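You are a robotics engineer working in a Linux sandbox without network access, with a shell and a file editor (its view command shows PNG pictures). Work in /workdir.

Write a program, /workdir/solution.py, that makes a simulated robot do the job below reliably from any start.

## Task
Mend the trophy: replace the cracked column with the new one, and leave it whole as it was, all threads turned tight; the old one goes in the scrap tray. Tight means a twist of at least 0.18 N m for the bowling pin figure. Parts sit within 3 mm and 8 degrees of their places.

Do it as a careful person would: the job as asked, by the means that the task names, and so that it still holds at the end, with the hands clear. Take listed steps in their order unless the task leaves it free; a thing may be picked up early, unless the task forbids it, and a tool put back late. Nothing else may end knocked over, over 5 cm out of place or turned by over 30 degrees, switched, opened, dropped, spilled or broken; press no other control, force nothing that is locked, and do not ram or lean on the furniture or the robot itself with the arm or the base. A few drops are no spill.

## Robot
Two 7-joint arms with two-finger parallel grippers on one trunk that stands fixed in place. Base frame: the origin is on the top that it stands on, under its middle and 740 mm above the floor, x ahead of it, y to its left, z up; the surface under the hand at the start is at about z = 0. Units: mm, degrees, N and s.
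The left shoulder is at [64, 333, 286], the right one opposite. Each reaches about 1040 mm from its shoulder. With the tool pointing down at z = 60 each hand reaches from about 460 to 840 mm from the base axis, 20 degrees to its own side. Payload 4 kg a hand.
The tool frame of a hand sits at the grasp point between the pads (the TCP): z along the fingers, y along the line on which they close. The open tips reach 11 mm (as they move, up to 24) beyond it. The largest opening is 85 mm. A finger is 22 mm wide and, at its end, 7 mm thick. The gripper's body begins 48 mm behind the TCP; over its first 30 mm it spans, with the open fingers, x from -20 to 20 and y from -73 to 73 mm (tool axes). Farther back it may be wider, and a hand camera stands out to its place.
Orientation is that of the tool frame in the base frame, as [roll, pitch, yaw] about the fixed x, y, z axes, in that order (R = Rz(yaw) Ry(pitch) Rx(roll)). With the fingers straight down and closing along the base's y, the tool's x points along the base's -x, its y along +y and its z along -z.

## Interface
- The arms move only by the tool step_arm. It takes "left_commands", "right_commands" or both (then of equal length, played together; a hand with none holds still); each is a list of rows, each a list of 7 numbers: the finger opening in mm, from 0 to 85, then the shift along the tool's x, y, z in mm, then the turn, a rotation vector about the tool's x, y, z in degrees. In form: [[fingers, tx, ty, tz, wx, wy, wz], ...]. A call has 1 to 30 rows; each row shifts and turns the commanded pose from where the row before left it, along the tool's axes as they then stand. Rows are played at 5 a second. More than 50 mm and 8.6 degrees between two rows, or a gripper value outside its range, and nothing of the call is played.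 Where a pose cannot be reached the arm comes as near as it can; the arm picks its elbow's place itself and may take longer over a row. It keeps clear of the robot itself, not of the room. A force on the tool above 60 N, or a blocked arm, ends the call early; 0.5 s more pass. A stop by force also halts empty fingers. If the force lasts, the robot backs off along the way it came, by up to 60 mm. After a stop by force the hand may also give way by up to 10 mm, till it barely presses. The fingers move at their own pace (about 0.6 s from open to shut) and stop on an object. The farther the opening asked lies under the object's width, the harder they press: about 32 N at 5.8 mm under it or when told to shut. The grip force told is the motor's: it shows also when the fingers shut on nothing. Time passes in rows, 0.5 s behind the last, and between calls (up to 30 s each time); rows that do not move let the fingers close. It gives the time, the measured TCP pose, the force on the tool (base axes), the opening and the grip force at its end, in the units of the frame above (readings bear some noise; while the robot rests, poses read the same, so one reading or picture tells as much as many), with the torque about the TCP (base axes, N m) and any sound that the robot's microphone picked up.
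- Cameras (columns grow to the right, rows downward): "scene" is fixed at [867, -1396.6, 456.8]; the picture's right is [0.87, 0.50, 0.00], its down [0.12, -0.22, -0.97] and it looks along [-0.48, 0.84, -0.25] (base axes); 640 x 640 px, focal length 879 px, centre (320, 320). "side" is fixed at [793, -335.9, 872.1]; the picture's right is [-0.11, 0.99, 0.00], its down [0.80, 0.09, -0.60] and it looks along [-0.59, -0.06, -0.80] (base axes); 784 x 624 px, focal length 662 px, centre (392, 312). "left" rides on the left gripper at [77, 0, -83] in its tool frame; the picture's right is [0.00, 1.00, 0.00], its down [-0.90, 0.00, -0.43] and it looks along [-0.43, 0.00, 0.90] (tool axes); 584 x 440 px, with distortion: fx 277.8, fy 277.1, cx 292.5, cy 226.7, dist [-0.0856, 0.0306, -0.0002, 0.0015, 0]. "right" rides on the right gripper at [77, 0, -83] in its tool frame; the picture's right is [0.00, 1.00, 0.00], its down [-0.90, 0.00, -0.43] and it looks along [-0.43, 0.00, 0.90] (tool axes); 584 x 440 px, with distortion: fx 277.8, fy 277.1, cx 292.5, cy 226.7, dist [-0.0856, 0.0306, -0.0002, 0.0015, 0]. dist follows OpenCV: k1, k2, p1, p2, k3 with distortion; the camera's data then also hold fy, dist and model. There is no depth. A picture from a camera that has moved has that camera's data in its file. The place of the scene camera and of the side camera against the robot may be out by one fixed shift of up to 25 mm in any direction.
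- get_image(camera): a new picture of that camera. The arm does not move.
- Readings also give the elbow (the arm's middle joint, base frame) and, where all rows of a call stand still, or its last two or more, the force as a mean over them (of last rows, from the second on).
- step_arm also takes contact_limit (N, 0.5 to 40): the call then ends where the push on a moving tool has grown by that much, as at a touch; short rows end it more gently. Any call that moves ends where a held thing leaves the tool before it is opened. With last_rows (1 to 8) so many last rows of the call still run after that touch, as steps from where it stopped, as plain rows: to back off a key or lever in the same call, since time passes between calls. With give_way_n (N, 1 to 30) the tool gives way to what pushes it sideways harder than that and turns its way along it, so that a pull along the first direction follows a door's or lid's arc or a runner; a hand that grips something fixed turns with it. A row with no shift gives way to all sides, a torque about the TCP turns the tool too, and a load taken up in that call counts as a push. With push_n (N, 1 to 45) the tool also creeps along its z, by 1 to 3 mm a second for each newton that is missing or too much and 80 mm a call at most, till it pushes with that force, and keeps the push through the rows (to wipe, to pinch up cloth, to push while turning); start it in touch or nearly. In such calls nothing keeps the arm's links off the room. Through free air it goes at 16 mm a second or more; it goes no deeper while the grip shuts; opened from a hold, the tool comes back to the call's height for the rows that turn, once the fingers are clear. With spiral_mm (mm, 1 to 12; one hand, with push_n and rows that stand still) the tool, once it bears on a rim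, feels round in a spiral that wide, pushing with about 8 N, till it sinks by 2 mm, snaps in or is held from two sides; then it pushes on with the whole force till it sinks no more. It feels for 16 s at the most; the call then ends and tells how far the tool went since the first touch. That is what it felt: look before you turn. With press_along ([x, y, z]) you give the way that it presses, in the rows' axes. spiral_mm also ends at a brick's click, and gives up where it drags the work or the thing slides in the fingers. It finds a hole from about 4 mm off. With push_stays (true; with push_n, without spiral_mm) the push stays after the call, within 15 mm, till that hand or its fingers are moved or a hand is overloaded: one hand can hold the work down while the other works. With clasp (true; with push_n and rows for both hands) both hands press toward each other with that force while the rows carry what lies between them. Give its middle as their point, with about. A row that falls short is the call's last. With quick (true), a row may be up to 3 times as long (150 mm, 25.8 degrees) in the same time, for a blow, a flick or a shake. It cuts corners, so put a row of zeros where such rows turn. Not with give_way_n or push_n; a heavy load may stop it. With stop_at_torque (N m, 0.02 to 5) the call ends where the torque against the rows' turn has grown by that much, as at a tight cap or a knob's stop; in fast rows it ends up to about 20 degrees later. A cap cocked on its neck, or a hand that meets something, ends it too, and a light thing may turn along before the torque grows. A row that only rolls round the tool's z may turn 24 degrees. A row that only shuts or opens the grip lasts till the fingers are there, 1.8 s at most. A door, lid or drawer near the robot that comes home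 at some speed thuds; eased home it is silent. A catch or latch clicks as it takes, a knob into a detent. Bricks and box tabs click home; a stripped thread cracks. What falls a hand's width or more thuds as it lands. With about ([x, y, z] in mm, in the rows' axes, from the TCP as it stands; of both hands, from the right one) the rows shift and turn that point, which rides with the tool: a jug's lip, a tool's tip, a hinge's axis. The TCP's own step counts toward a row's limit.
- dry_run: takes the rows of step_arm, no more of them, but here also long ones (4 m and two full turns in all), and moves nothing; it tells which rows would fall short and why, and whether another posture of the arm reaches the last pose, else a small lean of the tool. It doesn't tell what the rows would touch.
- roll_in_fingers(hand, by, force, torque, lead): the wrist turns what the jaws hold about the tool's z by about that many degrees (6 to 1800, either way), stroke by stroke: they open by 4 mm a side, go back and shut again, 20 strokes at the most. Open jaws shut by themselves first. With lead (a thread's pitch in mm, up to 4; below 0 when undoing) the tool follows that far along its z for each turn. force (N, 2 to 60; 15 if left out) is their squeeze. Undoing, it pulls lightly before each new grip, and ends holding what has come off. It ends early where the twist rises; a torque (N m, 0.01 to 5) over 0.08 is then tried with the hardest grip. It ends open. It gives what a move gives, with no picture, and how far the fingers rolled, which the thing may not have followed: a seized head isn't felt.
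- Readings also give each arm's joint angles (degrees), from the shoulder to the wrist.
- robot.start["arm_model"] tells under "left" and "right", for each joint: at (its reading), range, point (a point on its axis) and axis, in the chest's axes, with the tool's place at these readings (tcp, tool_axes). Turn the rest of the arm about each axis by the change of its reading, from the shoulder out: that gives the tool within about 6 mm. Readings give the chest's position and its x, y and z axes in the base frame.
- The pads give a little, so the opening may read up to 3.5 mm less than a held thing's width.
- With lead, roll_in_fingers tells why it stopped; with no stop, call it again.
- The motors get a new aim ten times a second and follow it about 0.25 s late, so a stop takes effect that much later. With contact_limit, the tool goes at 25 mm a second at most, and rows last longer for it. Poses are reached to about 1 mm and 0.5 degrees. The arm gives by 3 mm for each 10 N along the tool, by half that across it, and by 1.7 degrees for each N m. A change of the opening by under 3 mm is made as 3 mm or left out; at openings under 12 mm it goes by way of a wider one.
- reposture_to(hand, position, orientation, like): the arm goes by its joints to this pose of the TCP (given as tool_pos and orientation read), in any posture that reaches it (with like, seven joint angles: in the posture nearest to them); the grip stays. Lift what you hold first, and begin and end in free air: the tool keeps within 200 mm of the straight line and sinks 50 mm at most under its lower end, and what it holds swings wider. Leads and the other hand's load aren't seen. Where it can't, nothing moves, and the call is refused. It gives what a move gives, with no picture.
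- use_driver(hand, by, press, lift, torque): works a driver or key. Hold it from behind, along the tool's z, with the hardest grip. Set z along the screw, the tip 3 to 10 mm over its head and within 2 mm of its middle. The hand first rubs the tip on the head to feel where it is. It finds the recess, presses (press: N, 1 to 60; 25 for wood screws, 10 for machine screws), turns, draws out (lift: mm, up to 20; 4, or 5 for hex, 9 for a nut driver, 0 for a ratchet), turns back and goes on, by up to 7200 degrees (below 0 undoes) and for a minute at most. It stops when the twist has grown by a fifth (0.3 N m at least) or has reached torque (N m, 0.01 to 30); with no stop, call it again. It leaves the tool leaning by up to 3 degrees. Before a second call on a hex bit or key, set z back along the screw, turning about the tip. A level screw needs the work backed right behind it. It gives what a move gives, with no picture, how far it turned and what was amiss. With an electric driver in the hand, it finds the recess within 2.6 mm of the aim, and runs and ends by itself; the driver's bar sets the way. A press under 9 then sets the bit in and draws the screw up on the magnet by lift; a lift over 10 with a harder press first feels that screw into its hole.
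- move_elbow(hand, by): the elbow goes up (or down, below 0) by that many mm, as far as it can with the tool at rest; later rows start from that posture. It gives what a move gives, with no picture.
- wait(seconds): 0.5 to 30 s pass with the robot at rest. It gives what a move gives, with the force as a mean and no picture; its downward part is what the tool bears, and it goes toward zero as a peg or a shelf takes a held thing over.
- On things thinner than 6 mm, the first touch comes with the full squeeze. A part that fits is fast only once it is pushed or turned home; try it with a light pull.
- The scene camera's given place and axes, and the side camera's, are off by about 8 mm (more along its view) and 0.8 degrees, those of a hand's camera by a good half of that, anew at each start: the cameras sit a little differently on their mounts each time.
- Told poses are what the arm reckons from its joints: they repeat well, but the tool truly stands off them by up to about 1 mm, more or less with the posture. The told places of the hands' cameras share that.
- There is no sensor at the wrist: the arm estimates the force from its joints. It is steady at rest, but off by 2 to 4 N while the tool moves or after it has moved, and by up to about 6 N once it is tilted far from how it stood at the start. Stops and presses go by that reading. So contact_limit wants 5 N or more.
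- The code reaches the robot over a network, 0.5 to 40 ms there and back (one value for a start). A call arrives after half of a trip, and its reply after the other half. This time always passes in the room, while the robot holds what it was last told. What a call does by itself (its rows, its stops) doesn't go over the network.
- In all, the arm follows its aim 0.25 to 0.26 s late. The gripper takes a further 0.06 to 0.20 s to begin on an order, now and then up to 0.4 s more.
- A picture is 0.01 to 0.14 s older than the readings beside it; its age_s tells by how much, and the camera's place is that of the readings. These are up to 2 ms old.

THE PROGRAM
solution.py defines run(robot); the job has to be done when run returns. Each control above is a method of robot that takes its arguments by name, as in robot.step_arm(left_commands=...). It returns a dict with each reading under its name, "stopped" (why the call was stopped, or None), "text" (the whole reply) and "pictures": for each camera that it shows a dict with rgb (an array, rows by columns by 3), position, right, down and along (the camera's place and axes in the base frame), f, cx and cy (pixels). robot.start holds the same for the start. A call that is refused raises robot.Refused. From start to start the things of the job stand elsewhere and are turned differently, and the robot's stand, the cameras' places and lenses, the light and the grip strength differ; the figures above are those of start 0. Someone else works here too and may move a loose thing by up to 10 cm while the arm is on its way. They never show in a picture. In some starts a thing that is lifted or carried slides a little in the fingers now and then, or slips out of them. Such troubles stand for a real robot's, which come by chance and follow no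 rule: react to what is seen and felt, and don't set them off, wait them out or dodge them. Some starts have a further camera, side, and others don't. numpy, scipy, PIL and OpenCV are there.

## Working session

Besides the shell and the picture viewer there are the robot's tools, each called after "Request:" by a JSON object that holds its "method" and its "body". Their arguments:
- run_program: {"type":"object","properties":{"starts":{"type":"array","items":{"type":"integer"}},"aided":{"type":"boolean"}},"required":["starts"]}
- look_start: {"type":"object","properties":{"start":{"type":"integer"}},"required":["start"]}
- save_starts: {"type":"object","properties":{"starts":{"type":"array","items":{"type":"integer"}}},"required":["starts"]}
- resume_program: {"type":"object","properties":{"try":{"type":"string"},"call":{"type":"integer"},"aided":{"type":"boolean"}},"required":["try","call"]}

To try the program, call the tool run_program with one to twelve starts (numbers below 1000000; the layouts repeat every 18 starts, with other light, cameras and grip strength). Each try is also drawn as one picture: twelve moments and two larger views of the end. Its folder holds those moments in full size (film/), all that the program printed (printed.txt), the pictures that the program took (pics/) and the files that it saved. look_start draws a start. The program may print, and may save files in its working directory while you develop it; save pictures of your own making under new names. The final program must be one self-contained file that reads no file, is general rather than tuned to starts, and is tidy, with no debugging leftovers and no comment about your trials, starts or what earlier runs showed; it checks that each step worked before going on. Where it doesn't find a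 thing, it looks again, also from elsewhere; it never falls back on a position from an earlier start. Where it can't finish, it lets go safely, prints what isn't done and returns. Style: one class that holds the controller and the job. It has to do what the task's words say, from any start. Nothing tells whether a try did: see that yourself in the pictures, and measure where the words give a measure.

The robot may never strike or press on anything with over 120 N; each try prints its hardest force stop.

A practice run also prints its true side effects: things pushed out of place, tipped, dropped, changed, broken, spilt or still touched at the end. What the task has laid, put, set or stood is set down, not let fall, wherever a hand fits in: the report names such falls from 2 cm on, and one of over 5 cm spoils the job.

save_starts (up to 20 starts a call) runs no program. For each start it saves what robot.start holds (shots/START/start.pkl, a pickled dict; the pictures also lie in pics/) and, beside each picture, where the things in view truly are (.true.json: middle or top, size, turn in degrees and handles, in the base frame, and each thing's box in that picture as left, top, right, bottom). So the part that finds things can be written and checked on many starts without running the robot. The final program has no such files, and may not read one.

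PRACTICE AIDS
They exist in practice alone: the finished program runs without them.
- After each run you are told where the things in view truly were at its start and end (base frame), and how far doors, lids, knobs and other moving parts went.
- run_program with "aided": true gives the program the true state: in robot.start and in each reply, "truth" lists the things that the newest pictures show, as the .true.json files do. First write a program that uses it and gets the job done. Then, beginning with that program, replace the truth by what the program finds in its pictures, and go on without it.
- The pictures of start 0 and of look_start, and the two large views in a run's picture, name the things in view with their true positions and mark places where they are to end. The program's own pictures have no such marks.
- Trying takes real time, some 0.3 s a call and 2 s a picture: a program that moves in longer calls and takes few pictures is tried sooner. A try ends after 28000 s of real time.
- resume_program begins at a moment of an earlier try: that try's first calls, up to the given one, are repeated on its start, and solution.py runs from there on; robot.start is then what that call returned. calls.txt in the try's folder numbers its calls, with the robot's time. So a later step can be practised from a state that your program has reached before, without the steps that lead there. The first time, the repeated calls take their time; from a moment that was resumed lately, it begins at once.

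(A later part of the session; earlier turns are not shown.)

```bash
cd /workdir; cat parts/50_control.py parts/70_plan.py
```

```text
class Setback(RuntimeError):
    """A step went wrong in a way that may be made good by looking again and trying anew."""


class TrophyMender:
    """Drives both arms, keeps track of the things on the table, and does the job."""

    def __init__(self, robot):
        self.robot = robot
        self.reading = robot.start
        self.random = np.random.default_rng(0)
        chest = np.array(robot.start["chest position"])
        self.shoulder, self.first_joint_sense = {}, {}
        for hand in HANDS:
            model = robot.start["arm_model"][hand]
            self.shoulder[hand] = chest + [*model["point"][0][:2], model["point"][1][2]]
            self.first_joint_sense[hand] = np.sign(model["axis"][0][2])
        self.opening = dict.fromkeys(HANDS, 85.0)
        self.aim = {hand: self.tool(hand) for hand in HANDS}     # the commanded poses
        self.things = {}            # name: pose
        self.stack = ["cracked column", "tier", "riser", "figure"]
        self.load = {}              # hand: (name, pose of the part in the tool frame)
        self.lost = set()           # things that have to be searched for
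        self.wall = None            # (normal toward the robot, offset)
        self.working = None         # the hand that moved a part last

    # --------------------------------------------------------------------------------- readings

    def call(self, control, **arguments):
        reply = getattr(self.robot, control)(**arguments)
        if "clock" in reply:
            self.reading = reply
        return reply

    def sense(self, hand, name):
        return np.array(self.reading[f"{hand}_{name}"])

    def tool(self, hand):
        return frame(self.sense(hand, "tool_pos"), *self.sense(hand, "orientation")[::-1])

    @staticmethod
    def other(hand):
        return HANDS[1 - HANDS.index(hand)]

    def poses_of(self, hand, states):
        bearing, radius, height, spin, tilt = np.moveaxis(np.asarray(states, float), -1, 0)
        position = self.shoulder[hand] * [1, 1, 0] + direction(bearing) * radius[..., None] + height[..., None] * UP
        return frame(position, bearing + spin, -tilt, 180)

    def states_of(self, hand, poses):
        out = poses[..., :3, 3] - self.shoulder[hand] * [1, 1, 0]
        yaw = heading(poses[..., :3, 1]) + 90
        tilt = np.degrees(np.arctan2(poses[..., 2, 0], -poses[..., 2, 2]))
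        return np.stack([heading(out), length(out[..., :2]), out[..., 2], wrap(yaw - heading(out)), tilt], -1)

    def state(self, hand):
        """The hand's state, with its spin counted the way that its last joint is wound."""
        state = self.states_of(hand, self.tool(hand))
        wound = self.first_joint_sense[hand] * self.sense(hand, "joint angles")[6]
        state[3] = wound + wrap(state[3] - wound)
        return state

    # -------------------------------------------------------------------------------- clearance

    def balls_now(self, hand):
        tool, shoulder = self.tool(hand), self.shoulder[hand]
        bearing = self.first_joint_sense[hand] * self.sense(hand, "joint angles")[0]
        arm = arm_balls(shoulder, self.sense(hand, "elbow"), tool[:3, 3] - WRIST_TO_TCP * tool[:3, 2], bearing)
        return np.vstack([arm, carried(tool, hand_balls(self.opening[hand]))])

    def balls_at(self, hand, poses):
        return np.concatenate([posture(self.shoulder[hand], poses)[0], carried(poses, hand_balls(85))], -2)

    def room(self, balls, skip=()):
        """Least distance from the things on the table, for each set of balls."""
        least = np.full(balls.shape[:-2], np.inf)
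        lifted = [name for name, _ in self.load.values()]
        for name, pose in self.things.items():
            if name not in skip and name not in lifted:
                for middle, half, is_round in BLOCKS[name]:
                    distance = block_distance(balls[..., :3], pose @ middle, np.array(half), is_round)
                    least = np.minimum(least, (distance - balls[..., 3]).min(-1))
        return least

    def slack(self, hand, poses, opening=85.0, load=None, skip=(), avoid=None, margin=5.0):
        """How much a hand can spare at each pose: in reach, from the robot, the wall and the things.

        The other arm counts as it stands, unless `avoid` gives the balls to take in its stead.
        """
        shoulder = self.shoulder[hand]
        arm, _, _, spare = posture(shoulder, poses)
        gripper = carried(poses, hand_balls(85))
        end = carried(poses, hand_balls(opening))
        spare = np.where((end[..., 2] - end[..., 3]).min(-1) < 0, -1, 2 * spare)
        if load is not None:
            held = carried(poses @ load[1], load_balls(load[0]))
            end, gripper = np.concatenate([end, held], -2), np.concatenate([gripper, held], -2)
        avoid = self.balls_now(self.other(hand)) if avoid is None else avoid
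        fixed = np.vstack([MAST, pedestal_balls(self.shoulder[self.other(hand)]), avoid])
        moving = np.concatenate([arm, gripper], -2)
        robot = np.min([gap_between(moving, fixed), gap_between(gripper, pedestal_balls(shoulder)),
                        gap_between(gripper, arm[..., :8, :])], 0)
        least = [spare, robot - ROBOT_MARGIN, self.room(end, skip) - margin, self.room(arm[..., 10:, :]) - 25]
        if self.wall is not None:
            normal, offset = self.wall
            least.append((moving[..., :3] @ normal - offset - moving[..., 3]).min(-1) - WALL_MARGIN)
        return np.min(least, 0)

    # ----------------------------------------------------------------------------------- motion

    def rows(self, hand, poses):
        steps = step_between(np.concatenate([self.aim[hand][None], poses[:-1]]), poses)
        return np.c_[np.full(len(steps), self.opening[hand]), steps].tolist()

    def play(self, hand, rows, **limits):
        """Play rows; returns why they were stopped, or None."""
        for first in range(0, len(rows), 30):
            stopped = self.call("step_arm", **{f"{hand}_commands": rows[first:first + 30]}, **limits)["stopped"]
            self.follow(hand, rows[first:first + 30], stopped)
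            if hand in self.load and not self.grips(hand, self.load[hand][0]):
                raise Setback(f"the {self.load.pop(hand)[0]} has slipped out of the {hand} hand")
            if stopped:
                return stopped
        return None

    def follow(self, hand, rows, stopped):
        """Keep count of the commanded pose. Each move ends a little off it, so readings are only blended in."""
        aim = self.aim[hand]
        for row in rows:
            aim = aim @ nudge(np.array(row[1:]))
        if stopped or self.miss(hand, aim) > 3:
            self.aim[hand] = self.tool(hand)
        elif np.any(np.array(rows)[:, 1:]):
            self.aim[hand] = aim @ nudge(0.25 * step_between(aim, self.tool(hand)))

    def grips(self, hand, name):
        return -5 < self.sense(hand, "finger_gap") - PARTS[name][0] < 4

    def miss(self, hand, pose):
        """How far the hand is from a pose; a degree counts as 3 mm."""
        step = step_between(self.tool(hand), pose)
        return max(length(step[:3]), 3 * length(step[3:]))

    def slide(self, hand, pose, pace=25.0, **limits):
        """Go straight to a pose, by `pace` mm a row; returns why the move was stopped, or None."""
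        start = self.aim[hand]
        step = step_between(start, pose)
        count = int(max(length(step[:3]) / pace, length(step[3:]) / 8)) + 1
        poses = np.array([start @ nudge(step * (row + 1) / count) for row in range(count)])
        stopped = self.play(hand, self.rows(hand, poses), **limits)
        if not stopped and self.miss(hand, pose) > 6:
            raise Setback(f"the {hand} hand fell short of its aim")
        return stopped

    def settle(self, hand, pose):
        if length(step_between(self.aim[hand], pose) * [1, 1, 0.5, 2, 2, 1]) > 0.7:
            self.slide(hand, pose)

    def set_fingers(self, hand, opening):
        self.opening[hand] = float(opening)
        self.play(hand, [[self.opening[hand], 0, 0, 0, 0, 0, 0]])

    def sample_leg(self, hand, a, b, pace):
        """States from a (left out) to b, about `pace` mm of any part of the hand apart."""
        change = abs(b - a)
        sweep = np.radians(change[0]) * (max(a[1], b[1]) + 100) + length(change[1:3]) + 1.7 * change[3] + 4 * change[4]
        return np.linspace(a, b, int(sweep / pace) + 2)[1:]

    def route(self, hand, goal, tries):
        """States of a free way to the goal, or None; later tries keep farther off and use more way points."""
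        start, load = self.state(hand), self.load.get(hand)
        opening = PARTS[load[0]][0] if load else self.opening[hand]

        def slack(states):
            return self.slack(hand, self.poses_of(hand, states), opening, load, margin=22) - 4 - 5 * (tries % 3)

        def effort(a, b):
            change = abs(b - a)
            return 30 + max(np.hypot(np.radians(change[0]) * (a[1] + b[1]) / 2, length(change[1:3])),
                            4 * change[3], 5 * change[4]) + change[2] / 4

        nodes = []
        for height in max(start[2], goal[2]) + np.array([0, 40, 90, 150, 220, 300]):
            for state in (start, goal, (start + goal) / 2):
                nodes += [[*state[:2], height, *state[3:]], [state[0], np.clip(state[1], 300, 560), height, *state[3:]]]
            nodes += [[*start[:2], height, *goal[3:]], [*goal[:2], height, *start[3:]]]
        low, high = min(start[0], goal[0]) - 40, max(start[0], goal[0]) + 40
        nodes = np.vstack([nodes, self.random.uniform([low, 200, 150, -120, -25], [high, 650, 560, 120, 25],
                                                      (120 * (1 + tries), 5))])
        nodes = np.vstack([start, goal, nodes[slack(nodes) >= 0]])
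        floor = np.minimum(slack(nodes), 1) - 1.5
        queue, came_from = [(0.0, 0.0, 0, 0)], {}
        for _ in range(2500):
            if not queue:
                break
            _, cost, node, parent = heapq.heappop(queue)
            if node in came_from:
                continue
            if node != parent:
                leg = self.sample_leg(hand, nodes[parent], nodes[node], 15)
                ramp = np.arange(1, len(leg) + 1)
                allowed = np.minimum(np.minimum(floor[parent] + 0.3 * ramp, floor[node] + 0.3 * ramp[::-1] - 0.3), -0.5)
                if (slack(leg) < allowed).any():
                    continue
            came_from[node] = parent
            if node == 1:
                way = [1]
                while way[0] != 0:
                    way.insert(0, came_from[way[0]])
                return nodes[way]
            for onward in range(1, len(nodes)):
                if onward not in came_from:
                    so_far = cost + effort(nodes[node], nodes[onward])
                    heapq.heappush(queue, (so_far + 1.5 * effort(nodes[onward], goal), so_far, onward, node))
        return None

    def leg_poses(self, hand, a, b, pace):
        """One pose for each row of a leg, eased in and out."""
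        dense = self.poses_of(hand, np.linspace(a, b, 41))
        steps = step_between(dense[:-1], dense[1:])
        rows = 40 * max(length(steps[:, :3]).max() / pace, length(steps[:, 3:]).max() / 8.0)
        speeds = np.r_[0.5, np.ones(max(int(np.ceil(rows)) - 1, 0)), 0.5]
        return self.poses_of(hand, a + np.outer(np.cumsum(speeds) / speeds.sum(), b - a))

    def travel(self, hand, pose):
        """Bring the hand to a pose in free air, round whatever is in the way."""
        goal = self.states_of(hand, pose)
        pose = self.poses_of(hand, goal)
        for tries in range(6):
            way = self.route(hand, goal, tries)
            if way is None:
                continue
            pace = 30 if hand in self.load else 45
            poses = np.concatenate([self.leg_poses(hand, a, b, pace) for a, b in zip(way[:-1], way[1:])])
            coarse = poses[::-1][::len(poses) // 30 + 1][::-1]
            if "fall short" in self.call("dry_run", **{f"{hand}_commands": self.rows(hand, coarse)})["text"]:
                self.raise_elbow(hand)
                continue
            stopped = self.play(hand, self.rows(hand, poses))
            if stopped:
                raise Setback(f"the {hand} hand was stopped on its way ({stopped})")
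            if self.miss(hand, pose) < 6:
                self.raise_elbow(hand)
                return
        raise Setback(f"the {hand} hand finds no free way")

    def raise_elbow(self, hand):
        """Bring an elbow that has swung aside back to where the plans expect it."""
        elbow = posture(self.shoulder[hand], self.tool(hand))[1]
        if length(elbow - self.sense(hand, "elbow")) > 90:
            self.call("move_elbow", hand=hand, by=float(elbow[2] - self.sense(hand, "elbow")[2] + 10))

    def untwist(self, hand):
        """Bring an arm whose hand is high in free air into the posture that the plans expect."""
        if abs(self.sense(hand, "joint angles")[2]) > 20:
            joints = posture(self.shoulder[hand], self.tool(hand))[2]
            joints[::2] *= self.first_joint_sense[hand]
            self.call("reposture_to", hand=hand, position=self.sense(hand, "tool_pos").tolist(),
                      orientation=self.sense(hand, "orientation").tolist(), like=joints.tolist())
            self.aim[hand] = self.tool(hand)

    def make_way(self, hand, poses):
        """Park the other arm clear of this hand at the given poses, and of the way between them."""
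        idle = self.other(hand)
        states = self.states_of(hand, poses)
        states = np.vstack([self.sample_leg(hand, a, b, 120) for a, b in zip(np.vstack([self.state(hand), states]), states)])
        swept = self.balls_at(hand, self.poses_of(hand, np.vstack([states, states + [0, 0, 100, 0, 0]]))).reshape(-1, 4)
        exact = self.balls_at(hand, poses).reshape(-1, 4)

        def merit(balls):
            return np.minimum(gap_between(balls, exact), 30) * 4 + np.minimum(gap_between(balls[..., 5:, :], swept), 70)

        spots = grid(np.arange(-150, 151, 15), [260, 400, 520], [400, 560], [0], [0])
        spots = spots[self.slack(idle, self.poses_of(idle, spots), margin=40) > 5]
        merits = np.array([merit(balls) for balls in self.balls_at(idle, self.poses_of(idle, spots))])
        gain = merits - merit(self.balls_now(idle))
        order = np.argsort(0.1 * abs(spots[:, 0] - self.state(idle)[0]) - gain)
        for best in order[gain[order] > 20][:8]:
            if self.route(idle, spots[best], 0) is not None:
                self.travel(idle, self.poses_of(idle, spots[best]))
                break

    # --------------------------------------------------------------------------------- planning

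    def seat(self, name):
        return self.things["base"] @ frame([0, 0, SEATS[name]])

    @staticmethod
    def clearing_height(name, on_rod):
        """How far the hand must rise from a part's place before it may go sideways, with the part or without."""
        return max(ROD_TOP - SEATS[name] + 28 if on_rod else 0, 90 if name == "figure" else 65)

    def reach_merit(self, hand, name, places, grasp, where):
        """How well the hand can hold a part at each of some places, and rise from there."""
        skip = [name] + {"rod": ["base"] + self.stack, "tray": ["tray"]}.get(where, [])
        avoid = None if where == "spot" else MAST[:1]
        load = (name, np.linalg.inv(grasp))
        poses = places @ grasp
        least = np.where(abs(poses[:, 2, 1]) < 0.05, 22.0, -1.0)
        for height in np.array([0, 0.5, 1]) * self.clearing_height(name, where == "rod"):
            alive = least >= 0
            slack = self.slack(hand, shifted(poses[alive], height * UP), opening_for(name), load, skip, avoid)
            least[alive] = np.minimum(least[alive], slack)
        return np.where(least < 0, -np.inf, least - abs(self.states_of(hand, poses)[:, 3]) / 40)

    def holds(self, name, places, where):
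        """For each hand and tilt, the best way to hold a part at one of some places."""
        tilts = [0] if name == "figure" and lean(places[0]) < 10 else range(-40, 41, 10)
        holds = []
        for hand in HANDS:
            for tilt in tilts:
                merits = self.reach_merit(hand, name, places, upright_grasp(name, tilt), where)
                if merits.max() > -np.inf:
                    turn = heading(places[0, :3, :3].T @ places[merits.argmax(), :3, 0])
                    grasp = frame(yaw=turn) @ upright_grasp(name, tilt)
                    bonus = 25 * grips_deep(name, tilt) + 3 * (hand == self.working) - abs(tilt) / 4 - max(tilt, 0) / 8
                    holds.append(Hold(hand, grasp, merits.max() + bonus))
        if not holds:
            raise RuntimeError(f"no hand can hold the {name} ({where})")
        return sorted(holds, key=lambda hold: -hold.merit)

    def picks(self, name):
        return self.holds(name, self.things[name] @ symmetries(name), self.where(name))

    def end_places(self, name, target):
        """The places that will do for a part on the rod or in the tray, and what speaks against each."""
        if target == "rod":
            places = self.seat(name) @ symmetries(name)
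            return places, 8.0 * (np.arange(len(places)) > 0)
        spots = frame(grid([0, -25, 25], [0, -15, 15], [TRAY_FLOOR]))
        places = (self.things["tray"] @ spots[:, None] @ symmetries(name)).reshape(-1, 4, 4)
        return places, length(places[:, :2, 3] - self.things["tray"][:2, 3]) / 5

    def free_spots(self, name):
        """Bare places on the table for a part, the best first, and what speaks against each."""
        spots, from_edge = self.bare_table()
        probes = np.c_[spots + 20 * UP, np.zeros(len(spots))][:, None]
        robot = np.vstack([MAST] + [pedestal_balls(self.shoulder[hand]) for hand in HANDS])
        room = np.minimum(self.room(probes, skip=[name]), gap_between(probes, robot))
        cost = length(spots - self.things[name][:3, 3] * [1, 1, 0]) / 18
        cost += np.maximum(105 - room, 0) / 3 + np.maximum(170 - from_edge, 0) / 7
        order = [index for index in np.argsort(cost) if room[index] > 55 and from_edge[index] > 60]
        return spots[order], cost[order]

    def plan_move(self, name, target, picks):
        """Choose the hold and the end place for taking a part to "rod", "tray" or "aside".

        Where no hold reaches both ends, the plan ends at a spot from which another can go on.
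        """
        options, onward_holds = [], []

        def consider(hold, places, where, costs):
            merits = hold.merit - costs + self.reach_merit(hold.hand, name, places, hold.grasp, where)
            if merits.max() > -np.inf:
                options.append((merits.max(), Plan(hold.hand, hold.grasp, places[merits.argmax()], where)))

        if target != "aside":
            places, costs = self.end_places(name, target)
            for hold in picks:
                consider(hold, places, target, costs)
            onward_holds = [] if options else self.holds(name, places, target)[:3]
        spots, spot_costs = self.free_spots(name)
        for first in range(0, len(spots), 80):
            if options:
                break
            places = frame(spots[first:first + 80, None], np.arange(0, 360, 30)).reshape(-1, 4, 4)
            onward = [hold.merit + self.reach_merit(hold.hand, name, places, hold.grasp, "aside") for hold in onward_holds]
            onward = np.reshape(onward, (len(onward), -1, 12)).max((0, 2)) if onward else 0
            for hold in picks[:3]:
                consider(hold, places, "spot", np.repeat(spot_costs[first:first + 80] - onward, 12))
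        if not options:
            raise RuntimeError(f"there is no place to set the {name} down")
        return max(options, key=lambda option: option[0])[1]

    def screwing_range(self):
        """The hand that can turn the figure farthest in a stroke, and its lowest and highest spin there."""
        chosen = (-np.inf,)
        spins = np.arange(-SPIN_LIMIT + 5, SPIN_LIMIT, 5.0)
        for hand in HANDS:
            state = self.states_of(hand, self.seat("figure") @ upright_grasp("figure", 0))
            states = np.array([[[*state[:2], state[2] + rise, spin, 0] for spin in spins] for rise in (0, 45)])
            slack = self.slack(hand, self.poses_of(hand, states), 45, None, ["base"] + self.stack, MAST[:1]).min(0)
            for run in np.split(np.arange(len(spins)), np.flatnonzero(np.diff(slack > 2)) + 1):
                merit = spins[run[-1]] - spins[run[0]] + 3 * min(np.median(slack[run]), 25)
                if slack[run[0]] > 2 and len(run) > 8 and merit > chosen[0]:
                    chosen = (merit, hand, spins[run[0]], spins[run[-1]])
        if len(chosen) == 1:
            raise RuntimeError("no hand can turn the figure")
        return chosen[1:]
```

```bash
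cd /workdir; cat parts/80_job.py; cat dev/common.py dev/truthlib.py dev/truth.py build.py
```

```text
    # ------------------------------------------------------------------------- taking and placing

    def where(self, name):
        if name in self.stack:
            return "rod"
        inside = abs(np.linalg.inv(self.things["tray"]) @ self.things[name][:, 3])[:2] < [70, 60]
        return "tray" if inside.all() else "aside"

    def rise(self, hand, height, **limits):
        return self.slide(hand, shifted(self.aim[hand], height * UP), **limits)

    def reach_for(self, hand, name, grasp):
        """Bring the open hand round a part, by sight."""
        expected = self.things[name]
        height = self.clearing_height(name, name in self.stack)
        self.set_fingers(hand, opening_for(name))
        self.travel(hand, shifted(expected @ grasp, height * UP))
        self.check_place(hand, name, expected)
        self.settle(hand, shifted(self.things[name] @ grasp, height * UP))
        try:
            if self.slide(hand, self.things[name] @ grasp, contact_limit=TOUCH + 2):
                raise Setback(f"the {hand} hand touched something on its way down to the {name}")
            self.check_place(hand, name, expected)
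        except Setback:
            self.rise(hand, height)
            raise
        self.settle(hand, self.things[name] @ grasp)

    def check_place(self, hand, name, expected):
        """Look at a thing, and see that it still is about where the plan has it."""
        if not self.look(hand, name):
            self.lost.add(name)
            raise Setback(f"the {name} is not where it was")
        step = step_between(expected, self.things[name])
        if length(step[:3]) > 12 or length(step[3:]) > 10:
            raise Setback(f"the {name} has been moved")

    def lift(self, hand, name, grasp):
        """Lift the gripped part clear; where it holds fast, go back and return False."""
        start, height = self.aim[hand], self.clearing_height(name, name in self.stack)
        self.load[hand] = (name, np.linalg.inv(grasp))
        if self.rise(hand, 8, pace=1.6, contact_limit=TOUCH) or self.rise(hand, height - 8, contact_limit=TOUCH + 2):
            self.slide(hand, start, contact_limit=TOUCH + 2)
            del self.load[hand]
            return False
        if name in self.stack:
            self.stack.remove(name)
        return True

    def take(self, hand, name, grasp):
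        self.reach_for(hand, name, grasp)
        self.set_fingers(hand, 0)
        if not (self.grips(hand, name) and self.lift(hand, name, grasp)):
            self.let_go(hand, name)
            raise Setback(f"the {name} did not come up")

    def let_go(self, hand, name):
        self.set_fingers(hand, opening_for(name))
        self.rise(hand, self.clearing_height(name, name in self.stack))

    def holding(self, hand, place):
        """The tool's pose that brings its load to a place."""
        return place @ np.linalg.inv(self.load[hand][1])

    def lower(self, hand, place, on_rod):
        """Let the load down until it bears, yielding to the rod where it binds; returns how high it stays."""
        goal = self.holding(hand, place)
        for _ in range(5 if on_rod else 1):
            if self.tool(hand)[2, 3] < goal[2, 3] + 8 or not self.slide(hand, shifted(goal, 5 * UP), contact_limit=TOUCH + 2):
                self.slide(hand, shifted(goal, -5 * UP), pace=1.2, contact_limit=TOUCH)
            short = self.tool(hand)[2, 3] - goal[2, 3]
            if short < 2.5 or not on_rod:
                break
            sideways = np.clip(self.sense(hand, "wrist_force") * [0.35, 0.35, 0], -1.2, 1.2)
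            self.slide(hand, shifted(self.aim[hand], sideways + 2 * UP))
            goal = shifted(goal, sideways)
        return short

    def thread_on(self, hand, name, place):
        """Bring the load's hole down over the rod's tip and shoulder; where it bears on one, try round about."""
        for level, radii in ((ROD_TOP, (1.6, 3.2)), (ROD_SHOULDER, (1.2, 2.2))):
            if level < place[2, 3]:
                break
            offsets = [radius * direction(angle) for radius in radii for angle in np.arange(0, 360, 80 / radius)]
            for offset in [0 * UP] + offsets:
                aim = self.holding(hand, shifted(place, offset + (level - place[2, 3]) * UP))
                self.slide(hand, shifted(aim, 3 * UP), contact_limit=TOUCH + 2)
                self.slide(hand, shifted(aim, -5 * UP), pace=1.2, contact_limit=TOUCH)
                if self.tool(hand)[2, 3] < aim[2, 3] - 3.3:
                    place = shifted(place, offset)
                    break
                self.slide(hand, shifted(aim, 3 * UP))
            else:
                self.rise(hand, ROD_TOP - level + 25)
                raise Setback(f"the {name} does not go over the rod")
        return place

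    def put(self, name, plan):
        """Carry the load to its place, set it down there and let go."""
        hand, anchor = plan.hand, {"rod": "base", "tray": "tray"}.get(plan.where)
        height = self.clearing_height(name, plan.where == "rod")
        place = plan.place
        self.travel(hand, shifted(self.holding(hand, place), height * UP))
        self.look_at_load(hand)
        if anchor:
            expected = self.things[anchor]
            self.check_place(hand, anchor, expected)
            place = self.things[anchor] @ np.linalg.inv(expected) @ place
        self.settle(hand, shifted(self.holding(hand, place), height * UP))
        if plan.where == "rod":
            place = shifted(place, THREAD_TURNS * THREAD_PITCH * (name == "figure") * UP)
            place = self.thread_on(hand, name, place)
        short = self.lower(hand, place, plan.where == "rod")
        if short > 3:
            self.slide(hand, shifted(self.holding(hand, place), height * UP))
            raise Setback(f"something keeps the {name} {short:.0f} mm above its place")
        del self.load[hand]
        self.things[name] = place
        if plan.where == "rod":
            self.stack.append(name)
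        self.let_go(hand, name)
        self.check_place(hand, name, place)

    def move(self, name, target):
        """Take a part to "rod", "tray" or "aside", making good what goes wrong on the way."""
        for _ in range(12):
            try:
                self.find_lost()
                if self.load:
                    (hand, (_, pose)), = self.load.items()
                    plan = self.plan_move(name, target, [Hold(hand, np.linalg.inv(pose), 0)])
                    self.begin_with(hand, (plan.place @ plan.grasp)[None])
                elif self.where(name) == target and lean(self.things[name]) < 10:
                    return
                else:
                    plan = self.plan_move(name, target, self.picks(name))
                    self.begin_with(plan.hand, np.array([self.things[name], plan.place]) @ plan.grasp)
                    self.take(plan.hand, name, plan.grasp)
                self.put(name, plan)
            except Setback as setback:
                print(f"Trying again: {setback}.")
                if not self.load:
                    self.lost.add(name)
        raise RuntimeError(f"the {name} could not be taken to its place")

    def begin_with(self, hand, poses):
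        """Get a hand ready to work at some poses."""
        self.working = hand
        self.make_way(hand, poses)
        self.calibrate(hand)

    # ----------------------------------------------------------------------------------- screwing

    def over_figure(self, hand, spin, turns_out):
        """The pose for turning the figure when it stands so many turns off its seat."""
        state = self.states_of(hand, self.seat("figure") @ upright_grasp("figure", 0))
        return self.poses_of(hand, [*state[:2], state[2] + THREAD_PITCH * turns_out, spin, 0])

    def roll(self, hand, turn, pace, lead=0.0, press=0.0):
        """Turn the hand left about its own axis, rising by `lead` mm a turn, after sinking by `press` mm."""
        count = int(abs(turn) / pace) + 1
        rows = [[self.opening[hand], 0, 0, -lead * turn / 360 / count, 0, 0, -turn / count]] * count
        if self.play(hand, [[self.opening[hand], 0, 0, press, 0, 0, 0]] * bool(press) + rows):
            raise Setback(f"the {hand} hand was stopped in its turn")

    def regrip(self, hand, spin, turns_out):
        """Wind the open hand back, centre it on the figure by sight and grip."""
        self.roll(hand, spin - self.state(hand)[3], 12)
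        self.check_place(hand, "base", self.things["base"])
        self.settle(hand, self.over_figure(hand, spin, turns_out))
        self.set_fingers(hand, 0)
        if not self.grips(hand, "figure"):
            raise Setback("the figure is not between the fingers")

    def begin_screwing(self, hand, spin, turns_out):
        pose = self.over_figure(hand, spin, turns_out)
        self.begin_with(hand, pose[None])
        self.reach_for(hand, "figure", np.linalg.inv(self.things["figure"]) @ pose)

    def stroke(self, hand, spin, turn, turns_out, pace=12):
        """Grip the figure at a spin and turn it, pressing down a little so that the base stays put."""
        self.regrip(hand, spin, turns_out)
        self.roll(hand, turn, pace, THREAD_PITCH, PRESS)

    def unscrew(self):
        """Turn the figure off its thread and lift it."""
        hand, low, high = self.screwing_range()
        self.begin_screwing(hand, low, 0)
        self.stroke(hand, low, 24, 0, pace=4)
        for turns in np.arange(24, 3 * 360 * THREAD_TURNS, high - low) / 360:
            self.set_fingers(hand, opening_for("figure"))
            self.stroke(hand, low, high - low, min(turns, THREAD_TURNS))
            if turns + (high - low) / 360 > THREAD_TURNS + 0.2 and self.lift(hand, "figure", upright_grasp("figure", 0)):
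                return
        raise RuntimeError("the figure does not come off its thread")

    def screw(self):
        """Turn the figure down its thread in long strokes, and then tight."""
        hand, low, high = self.screwing_range()
        self.begin_screwing(hand, high, THREAD_TURNS)
        free_turns = THREAD_TURNS - 0.1
        count = int(360 * free_turns / (high - low)) + 1
        for done in np.arange(count) / count * free_turns:
            self.stroke(hand, high, -360 * free_turns / count, THREAD_TURNS - done)
            self.set_fingers(hand, opening_for("figure"))
        self.things["figure"] = self.seat("figure")
        self.tighten(hand, (low + high) / 2)
        self.let_go(hand, "figure")

    def tighten(self, hand, spin):
        """Go on in short strokes until the twist, felt as the fingers let go, is surely tight."""
        twists = []
        for count in range(1, 80):
            self.stroke(hand, spin, -13, 0, pace=4)
            held = self.sense(hand, "moment")[2]
            self.set_fingers(hand, opening_for("figure"))
            twists.append(held - self.sense(hand, "moment")[2])
            if any(np.mean(twists[-last:]) - TWIST_DOUBT / np.sqrt(last) > TIGHT for last in range(2, count + 1)):
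                print("twists", np.round(twists, 2).tolist())
                return
        raise RuntimeError("the figure does not get tight")

    # ------------------------------------------------------------------------------------ the job

    def mend(self):
        self.survey()
        self.unscrew()
        for name in ("figure", "riser", "tier"):
            self.move(name, "aside")
        self.move("cracked column", "tray")
        for name in ("new column", "tier", "riser", "figure"):
            self.move(name, "rod")
        self.screw()
import sys, pickle, time, os, traceback, copy
np.set_printoptions(precision=1, suppress=True, linewidth=200)
NAMES = {'trophy base': 'base', 'column': 'new column', 'marble tier': 'tier', 'trophy riser': 'riser', 'bowling pin figure': 'figure',
         'cracked column': 'cracked column', 'trophy leaflet': 'leaflet', 'scrap tray': 'tray', 'column ring': 'ring'}


def say(*a):
    print(*a, flush=True); print(*a, file=sys.__stdout__, flush=True)


class Logged(TrophyMender):
    @classmethod
    def resumed(cls, robot, run, shot):
        first = pickle.load(open(f'/workdir/runs/{run}/start.pkl', 'rb'))
        now = robot.wait(seconds=0.5)
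        robot.start = {**first, **now}
        self = cls(robot)
        d = pickle.load(open(f'/workdir/runs/{run}/v{shot:03d}.pkl', 'rb'))
        self.things, self.stack, self.load, self.opening, self.truth = d['things'], d['stack'], d['load'], d['opening'], d['known']
        for key, value in (d.get('more') or {}).items(): setattr(self, key, value)
        self.calibrated = set(HANDS)
        return self

    def __init__(self, robot):
        sys.stdout = open('log.txt', 'w')
        self.count, self.truth, self.raw, self.t0, self.shots = 0, {}, {}, time.time(), 0
        super().__init__(robot)
        self.note(robot.start)
        pickle.dump({k: v for k, v in robot.start.items()}, open('start.pkl', 'wb'))

    def note(self, reply):
        self.seen = []
        for t in reply.get('truth') or []:
            if t['name'] in NAMES:
                name = NAMES[t['name']]
                if 'centre' in t:
                    self.truth[name] = frame([*t['centre'][:2], t['foot_top_z'][0]], t['yaw']); self.raw[name] = t; self.seen.append(name)
                elif name == 'tray':
                    self.truth[name] = frame([*t['top'][:2], 0], t['yaw']); self.seen.append(name)

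    def call(self, control, **arguments):
        reply = super().call(control, **arguments)
        self.count += 1
        self.note(reply)
        hand = arguments.get('hand') or next((h for h in HANDS if f'{h}_commands' in arguments), None)
        rows = arguments.get(f'{hand}_commands')
        line = f'  #{self.count} {control[:6]} {(hand or arguments.get("camera") or "-")[:1]} n{len(rows) if rows else 0} ' + ' '.join(f'{k}={v}' for k, v in arguments.items() if 'commands' not in k and k not in ('hand', 'camera'))
        if control == 'dry_run':
            if 'fall short' in reply['text']:
                print(line, reply['text'][:400].replace('\n', ' | '), flush=True)
        elif hand and 'clock' in reply:
            off = length(posture(self.shoulder[hand], self.tool(hand))[1] - self.sense(hand, 'elbow'))
            extra = {k: v for k, v in reply.items() if not k.startswith(('left_', 'right_', 'chest')) and k not in ('text', 'pictures', 'truth', 'clock') and v is not None and 'joints allow' not in k}
            print(line, f't{reply["clock"]:.0f}/{time.time() - self.t0:.0f}', self.sense(hand, 'tool_pos'), 'st', self.state(hand)[3:], 'F', self.sense(hand, 'wrist_force'), 'Mz', self.sense(hand, 'moment')[2],
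                  'gap', self.sense(hand, 'finger_gap'), self.sense(hand, 'grip_force'), f'elb {off:.0f}', extra or '', flush=True)
        elif control == 'get_image':
            cam = arguments['camera']; pic = dict(reply['pictures'][cam]); pic['rgb'] = cv2.imencode('.png', pic['rgb'])[1]
            self.shots += 1
            pickle.dump(dict(pic=pic, cam=cam, call=self.count, read={k: v for k, v in self.reading.items() if k not in ('pictures', 'arm_model', 'truth')}, truth=reply.get('truth'),
                             known=dict(self.truth), things=dict(self.things), stack=list(self.stack), load=dict(self.load), opening=dict(self.opening),
                             mount=copy.deepcopy(getattr(self, 'mount', None)), where=[f.name for f in traceback.extract_stack()[-6:-1]]), open(f'v{self.shots:03d}.pkl', 'wb'))
            print(line, f'v{self.shots:03d}', flush=True)
        return reply
class Truth(Logged):
    def snap(self, hand):
        self.call('get_image', camera=hand)

    def survey(self):
        for hand in sorted(HANDS, key=lambda hand: abs(self.tool(hand)[1, 3])):
            post = self.states_of(hand, frame([260, 0.42 * self.shoulder[hand][1], 470], roll=180))
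            post[3] = np.clip(self.state(hand)[3], -120, 120)
            self.travel(hand, self.poses_of(hand, post))
            self.untwist(hand)
        for hand in HANDS:
            post = self.state(hand); post[4] = 0
            for spin in np.sign(post[3]) * np.array([120, 0, -120]):
                post[3] = spin
                if self.miss(hand, self.poses_of(hand, post)) > 6: self.travel(hand, self.poses_of(hand, post))
                self.snap(hand)
        self.things = {k: v for k, v in self.truth.items() if k != 'ring'}
        self.things.setdefault('leaflet', frame([-190, -200, 0], 90))
        self.calibrated = set()
        yaw = heading(self.things['leaflet'][:3, 0])
        T = frame([-50, -230, 0], 90) if yaw > 0 else frame([280, 170, 0], -90) if self.things['base'][1, 3] > 50 else frame([325, -325, 0], -45)
        self.wall = (-T[:3, 1], -T[:3, 1] @ T[:3, 3] - 390)
        cells = grid(np.arange(-600, 601, 25), np.arange(-350, 351, 25), [0])
        self.cells = apply(T, cells), 370 - abs(cells[:, 1])
        print({k: (v[:3, 3], round(heading(v[:3, 0]))) for k, v in self.things.items()})

    def bare_table(self):
        return self.cells

    def calibrate(self, hand):
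        if hand in self.calibrated: return
        self.calibrated.add(hand)
        state = self.states_of(hand, frame(self.things['base'][:3, 3], roll=180))
        views = np.array([[*state[:2], z, spin, 0] for z, spin in ((340, -110), (340, 0), (340, 110))])
        if self.state(hand)[3] > 0: views = views[::-1]
        self.make_way(hand, self.poses_of(hand, views))
        for pose in self.poses_of(hand, views):
            if self.slack(hand, pose[None])[0] > 3:
                self.travel(hand, pose); self.snap(hand)

    def update(self, name):
        new = self.truth[name].copy()
        old = self.things[name]
        if length(new[:3, 3] - old[:3, 3]) > 8: print('MOVED', name, old[:3, 3], new[:3, 3])
        if name in PARTS:
            yaw = heading(old[:3, 0]) + (wrap(heading(new[:3, 0]) - heading(old[:3, 0]), 90) if name == 'tier' else 0)
            new = frame(new[:3, 3], yaw)
            if self.raw[name]['tilt'] > 10: print('LYING', self.raw[name]); [self.snap(c) for c in ('scene', 'left', 'right')]; raise SystemExit
        for part in self.stack * (name == 'base'):
            self.things[part] = new @ np.linalg.inv(old) @ self.things[part]
        self.things[name] = new

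    def look(self, hand, name):
        self.snap(hand)
        if name in self.stack:
            print('   stack', name, self.raw[name]['centre'], self.raw[name]['tilt'], self.raw[name]['yaw'], 'base', self.raw['base']['centre'], self.raw['base']['yaw'])
            name = 'base'
        if name not in self.seen: print('not in view', name); return False
        self.update(name)
        return True

    def look_at_load(self, hand):
        self.snap(hand)
        name, pose = self.load[hand]
        t = self.raw[name]
        expected = apply(self.tool(hand) @ pose, [[0, 0, PARTS[name][1] / 2]])[0]
        print('   in hand', name, name in self.seen, 'off', t['centre'] - expected, 'tilt', t['tilt'])
        if name in self.seen and length(t['centre'] - expected) > 1.6:
            self.load[hand] = (name, np.linalg.inv(self.tool(hand)) @ shifted(self.tool(hand) @ pose, t['centre'] - expected))

    def find_lost(self):
        while self.lost:
            name = self.lost.pop()
            for cam in ('scene', 'left', 'right'): self.snap(cam)
            print('LOST', name, self.raw.get(name))
            if name not in self.stack: self.update(name)

    def plan_move(self, name, target, picks):
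        plan = super().plan_move(name, target, picks)
        print('PLAN', name, target, plan.hand, round(float(self.states_of(plan.hand, plan.place @ plan.grasp)[4])), plan.where, plan.place[:3, 3], flush=True)
        return plan


#include truthlib
def run(robot):
    m = Truth(robot)
    try:
        m.mend()
    except (Exception, SystemExit) as e:
        print(traceback.format_exc()); say('GAVE UP', e)
    m.snap('scene')
    for t in m.raw.values(): print(t['name'], t['centre'], t['yaw'], t['tilt'], flush=True)
import sys, glob, re
name = sys.argv[1]
src = ''.join(open(f).read() for f in sorted(glob.glob('/workdir/parts/*.py')))
if name != 'final':
    tail = re.sub(r'#include (\w+)', lambda m: open(f'/workdir/dev/{m[1]}.py').read(), open(f'/workdir/dev/{name}.py').read())
    src += '\n\n' + open('/workdir/dev/common.py').read() + '\n\n' + tail
open('/workdir/solution.py', 'w').write(src)
compile(src, 'solution.py', 'exec')
print(name, len(src.splitlines()), 'lines')
```

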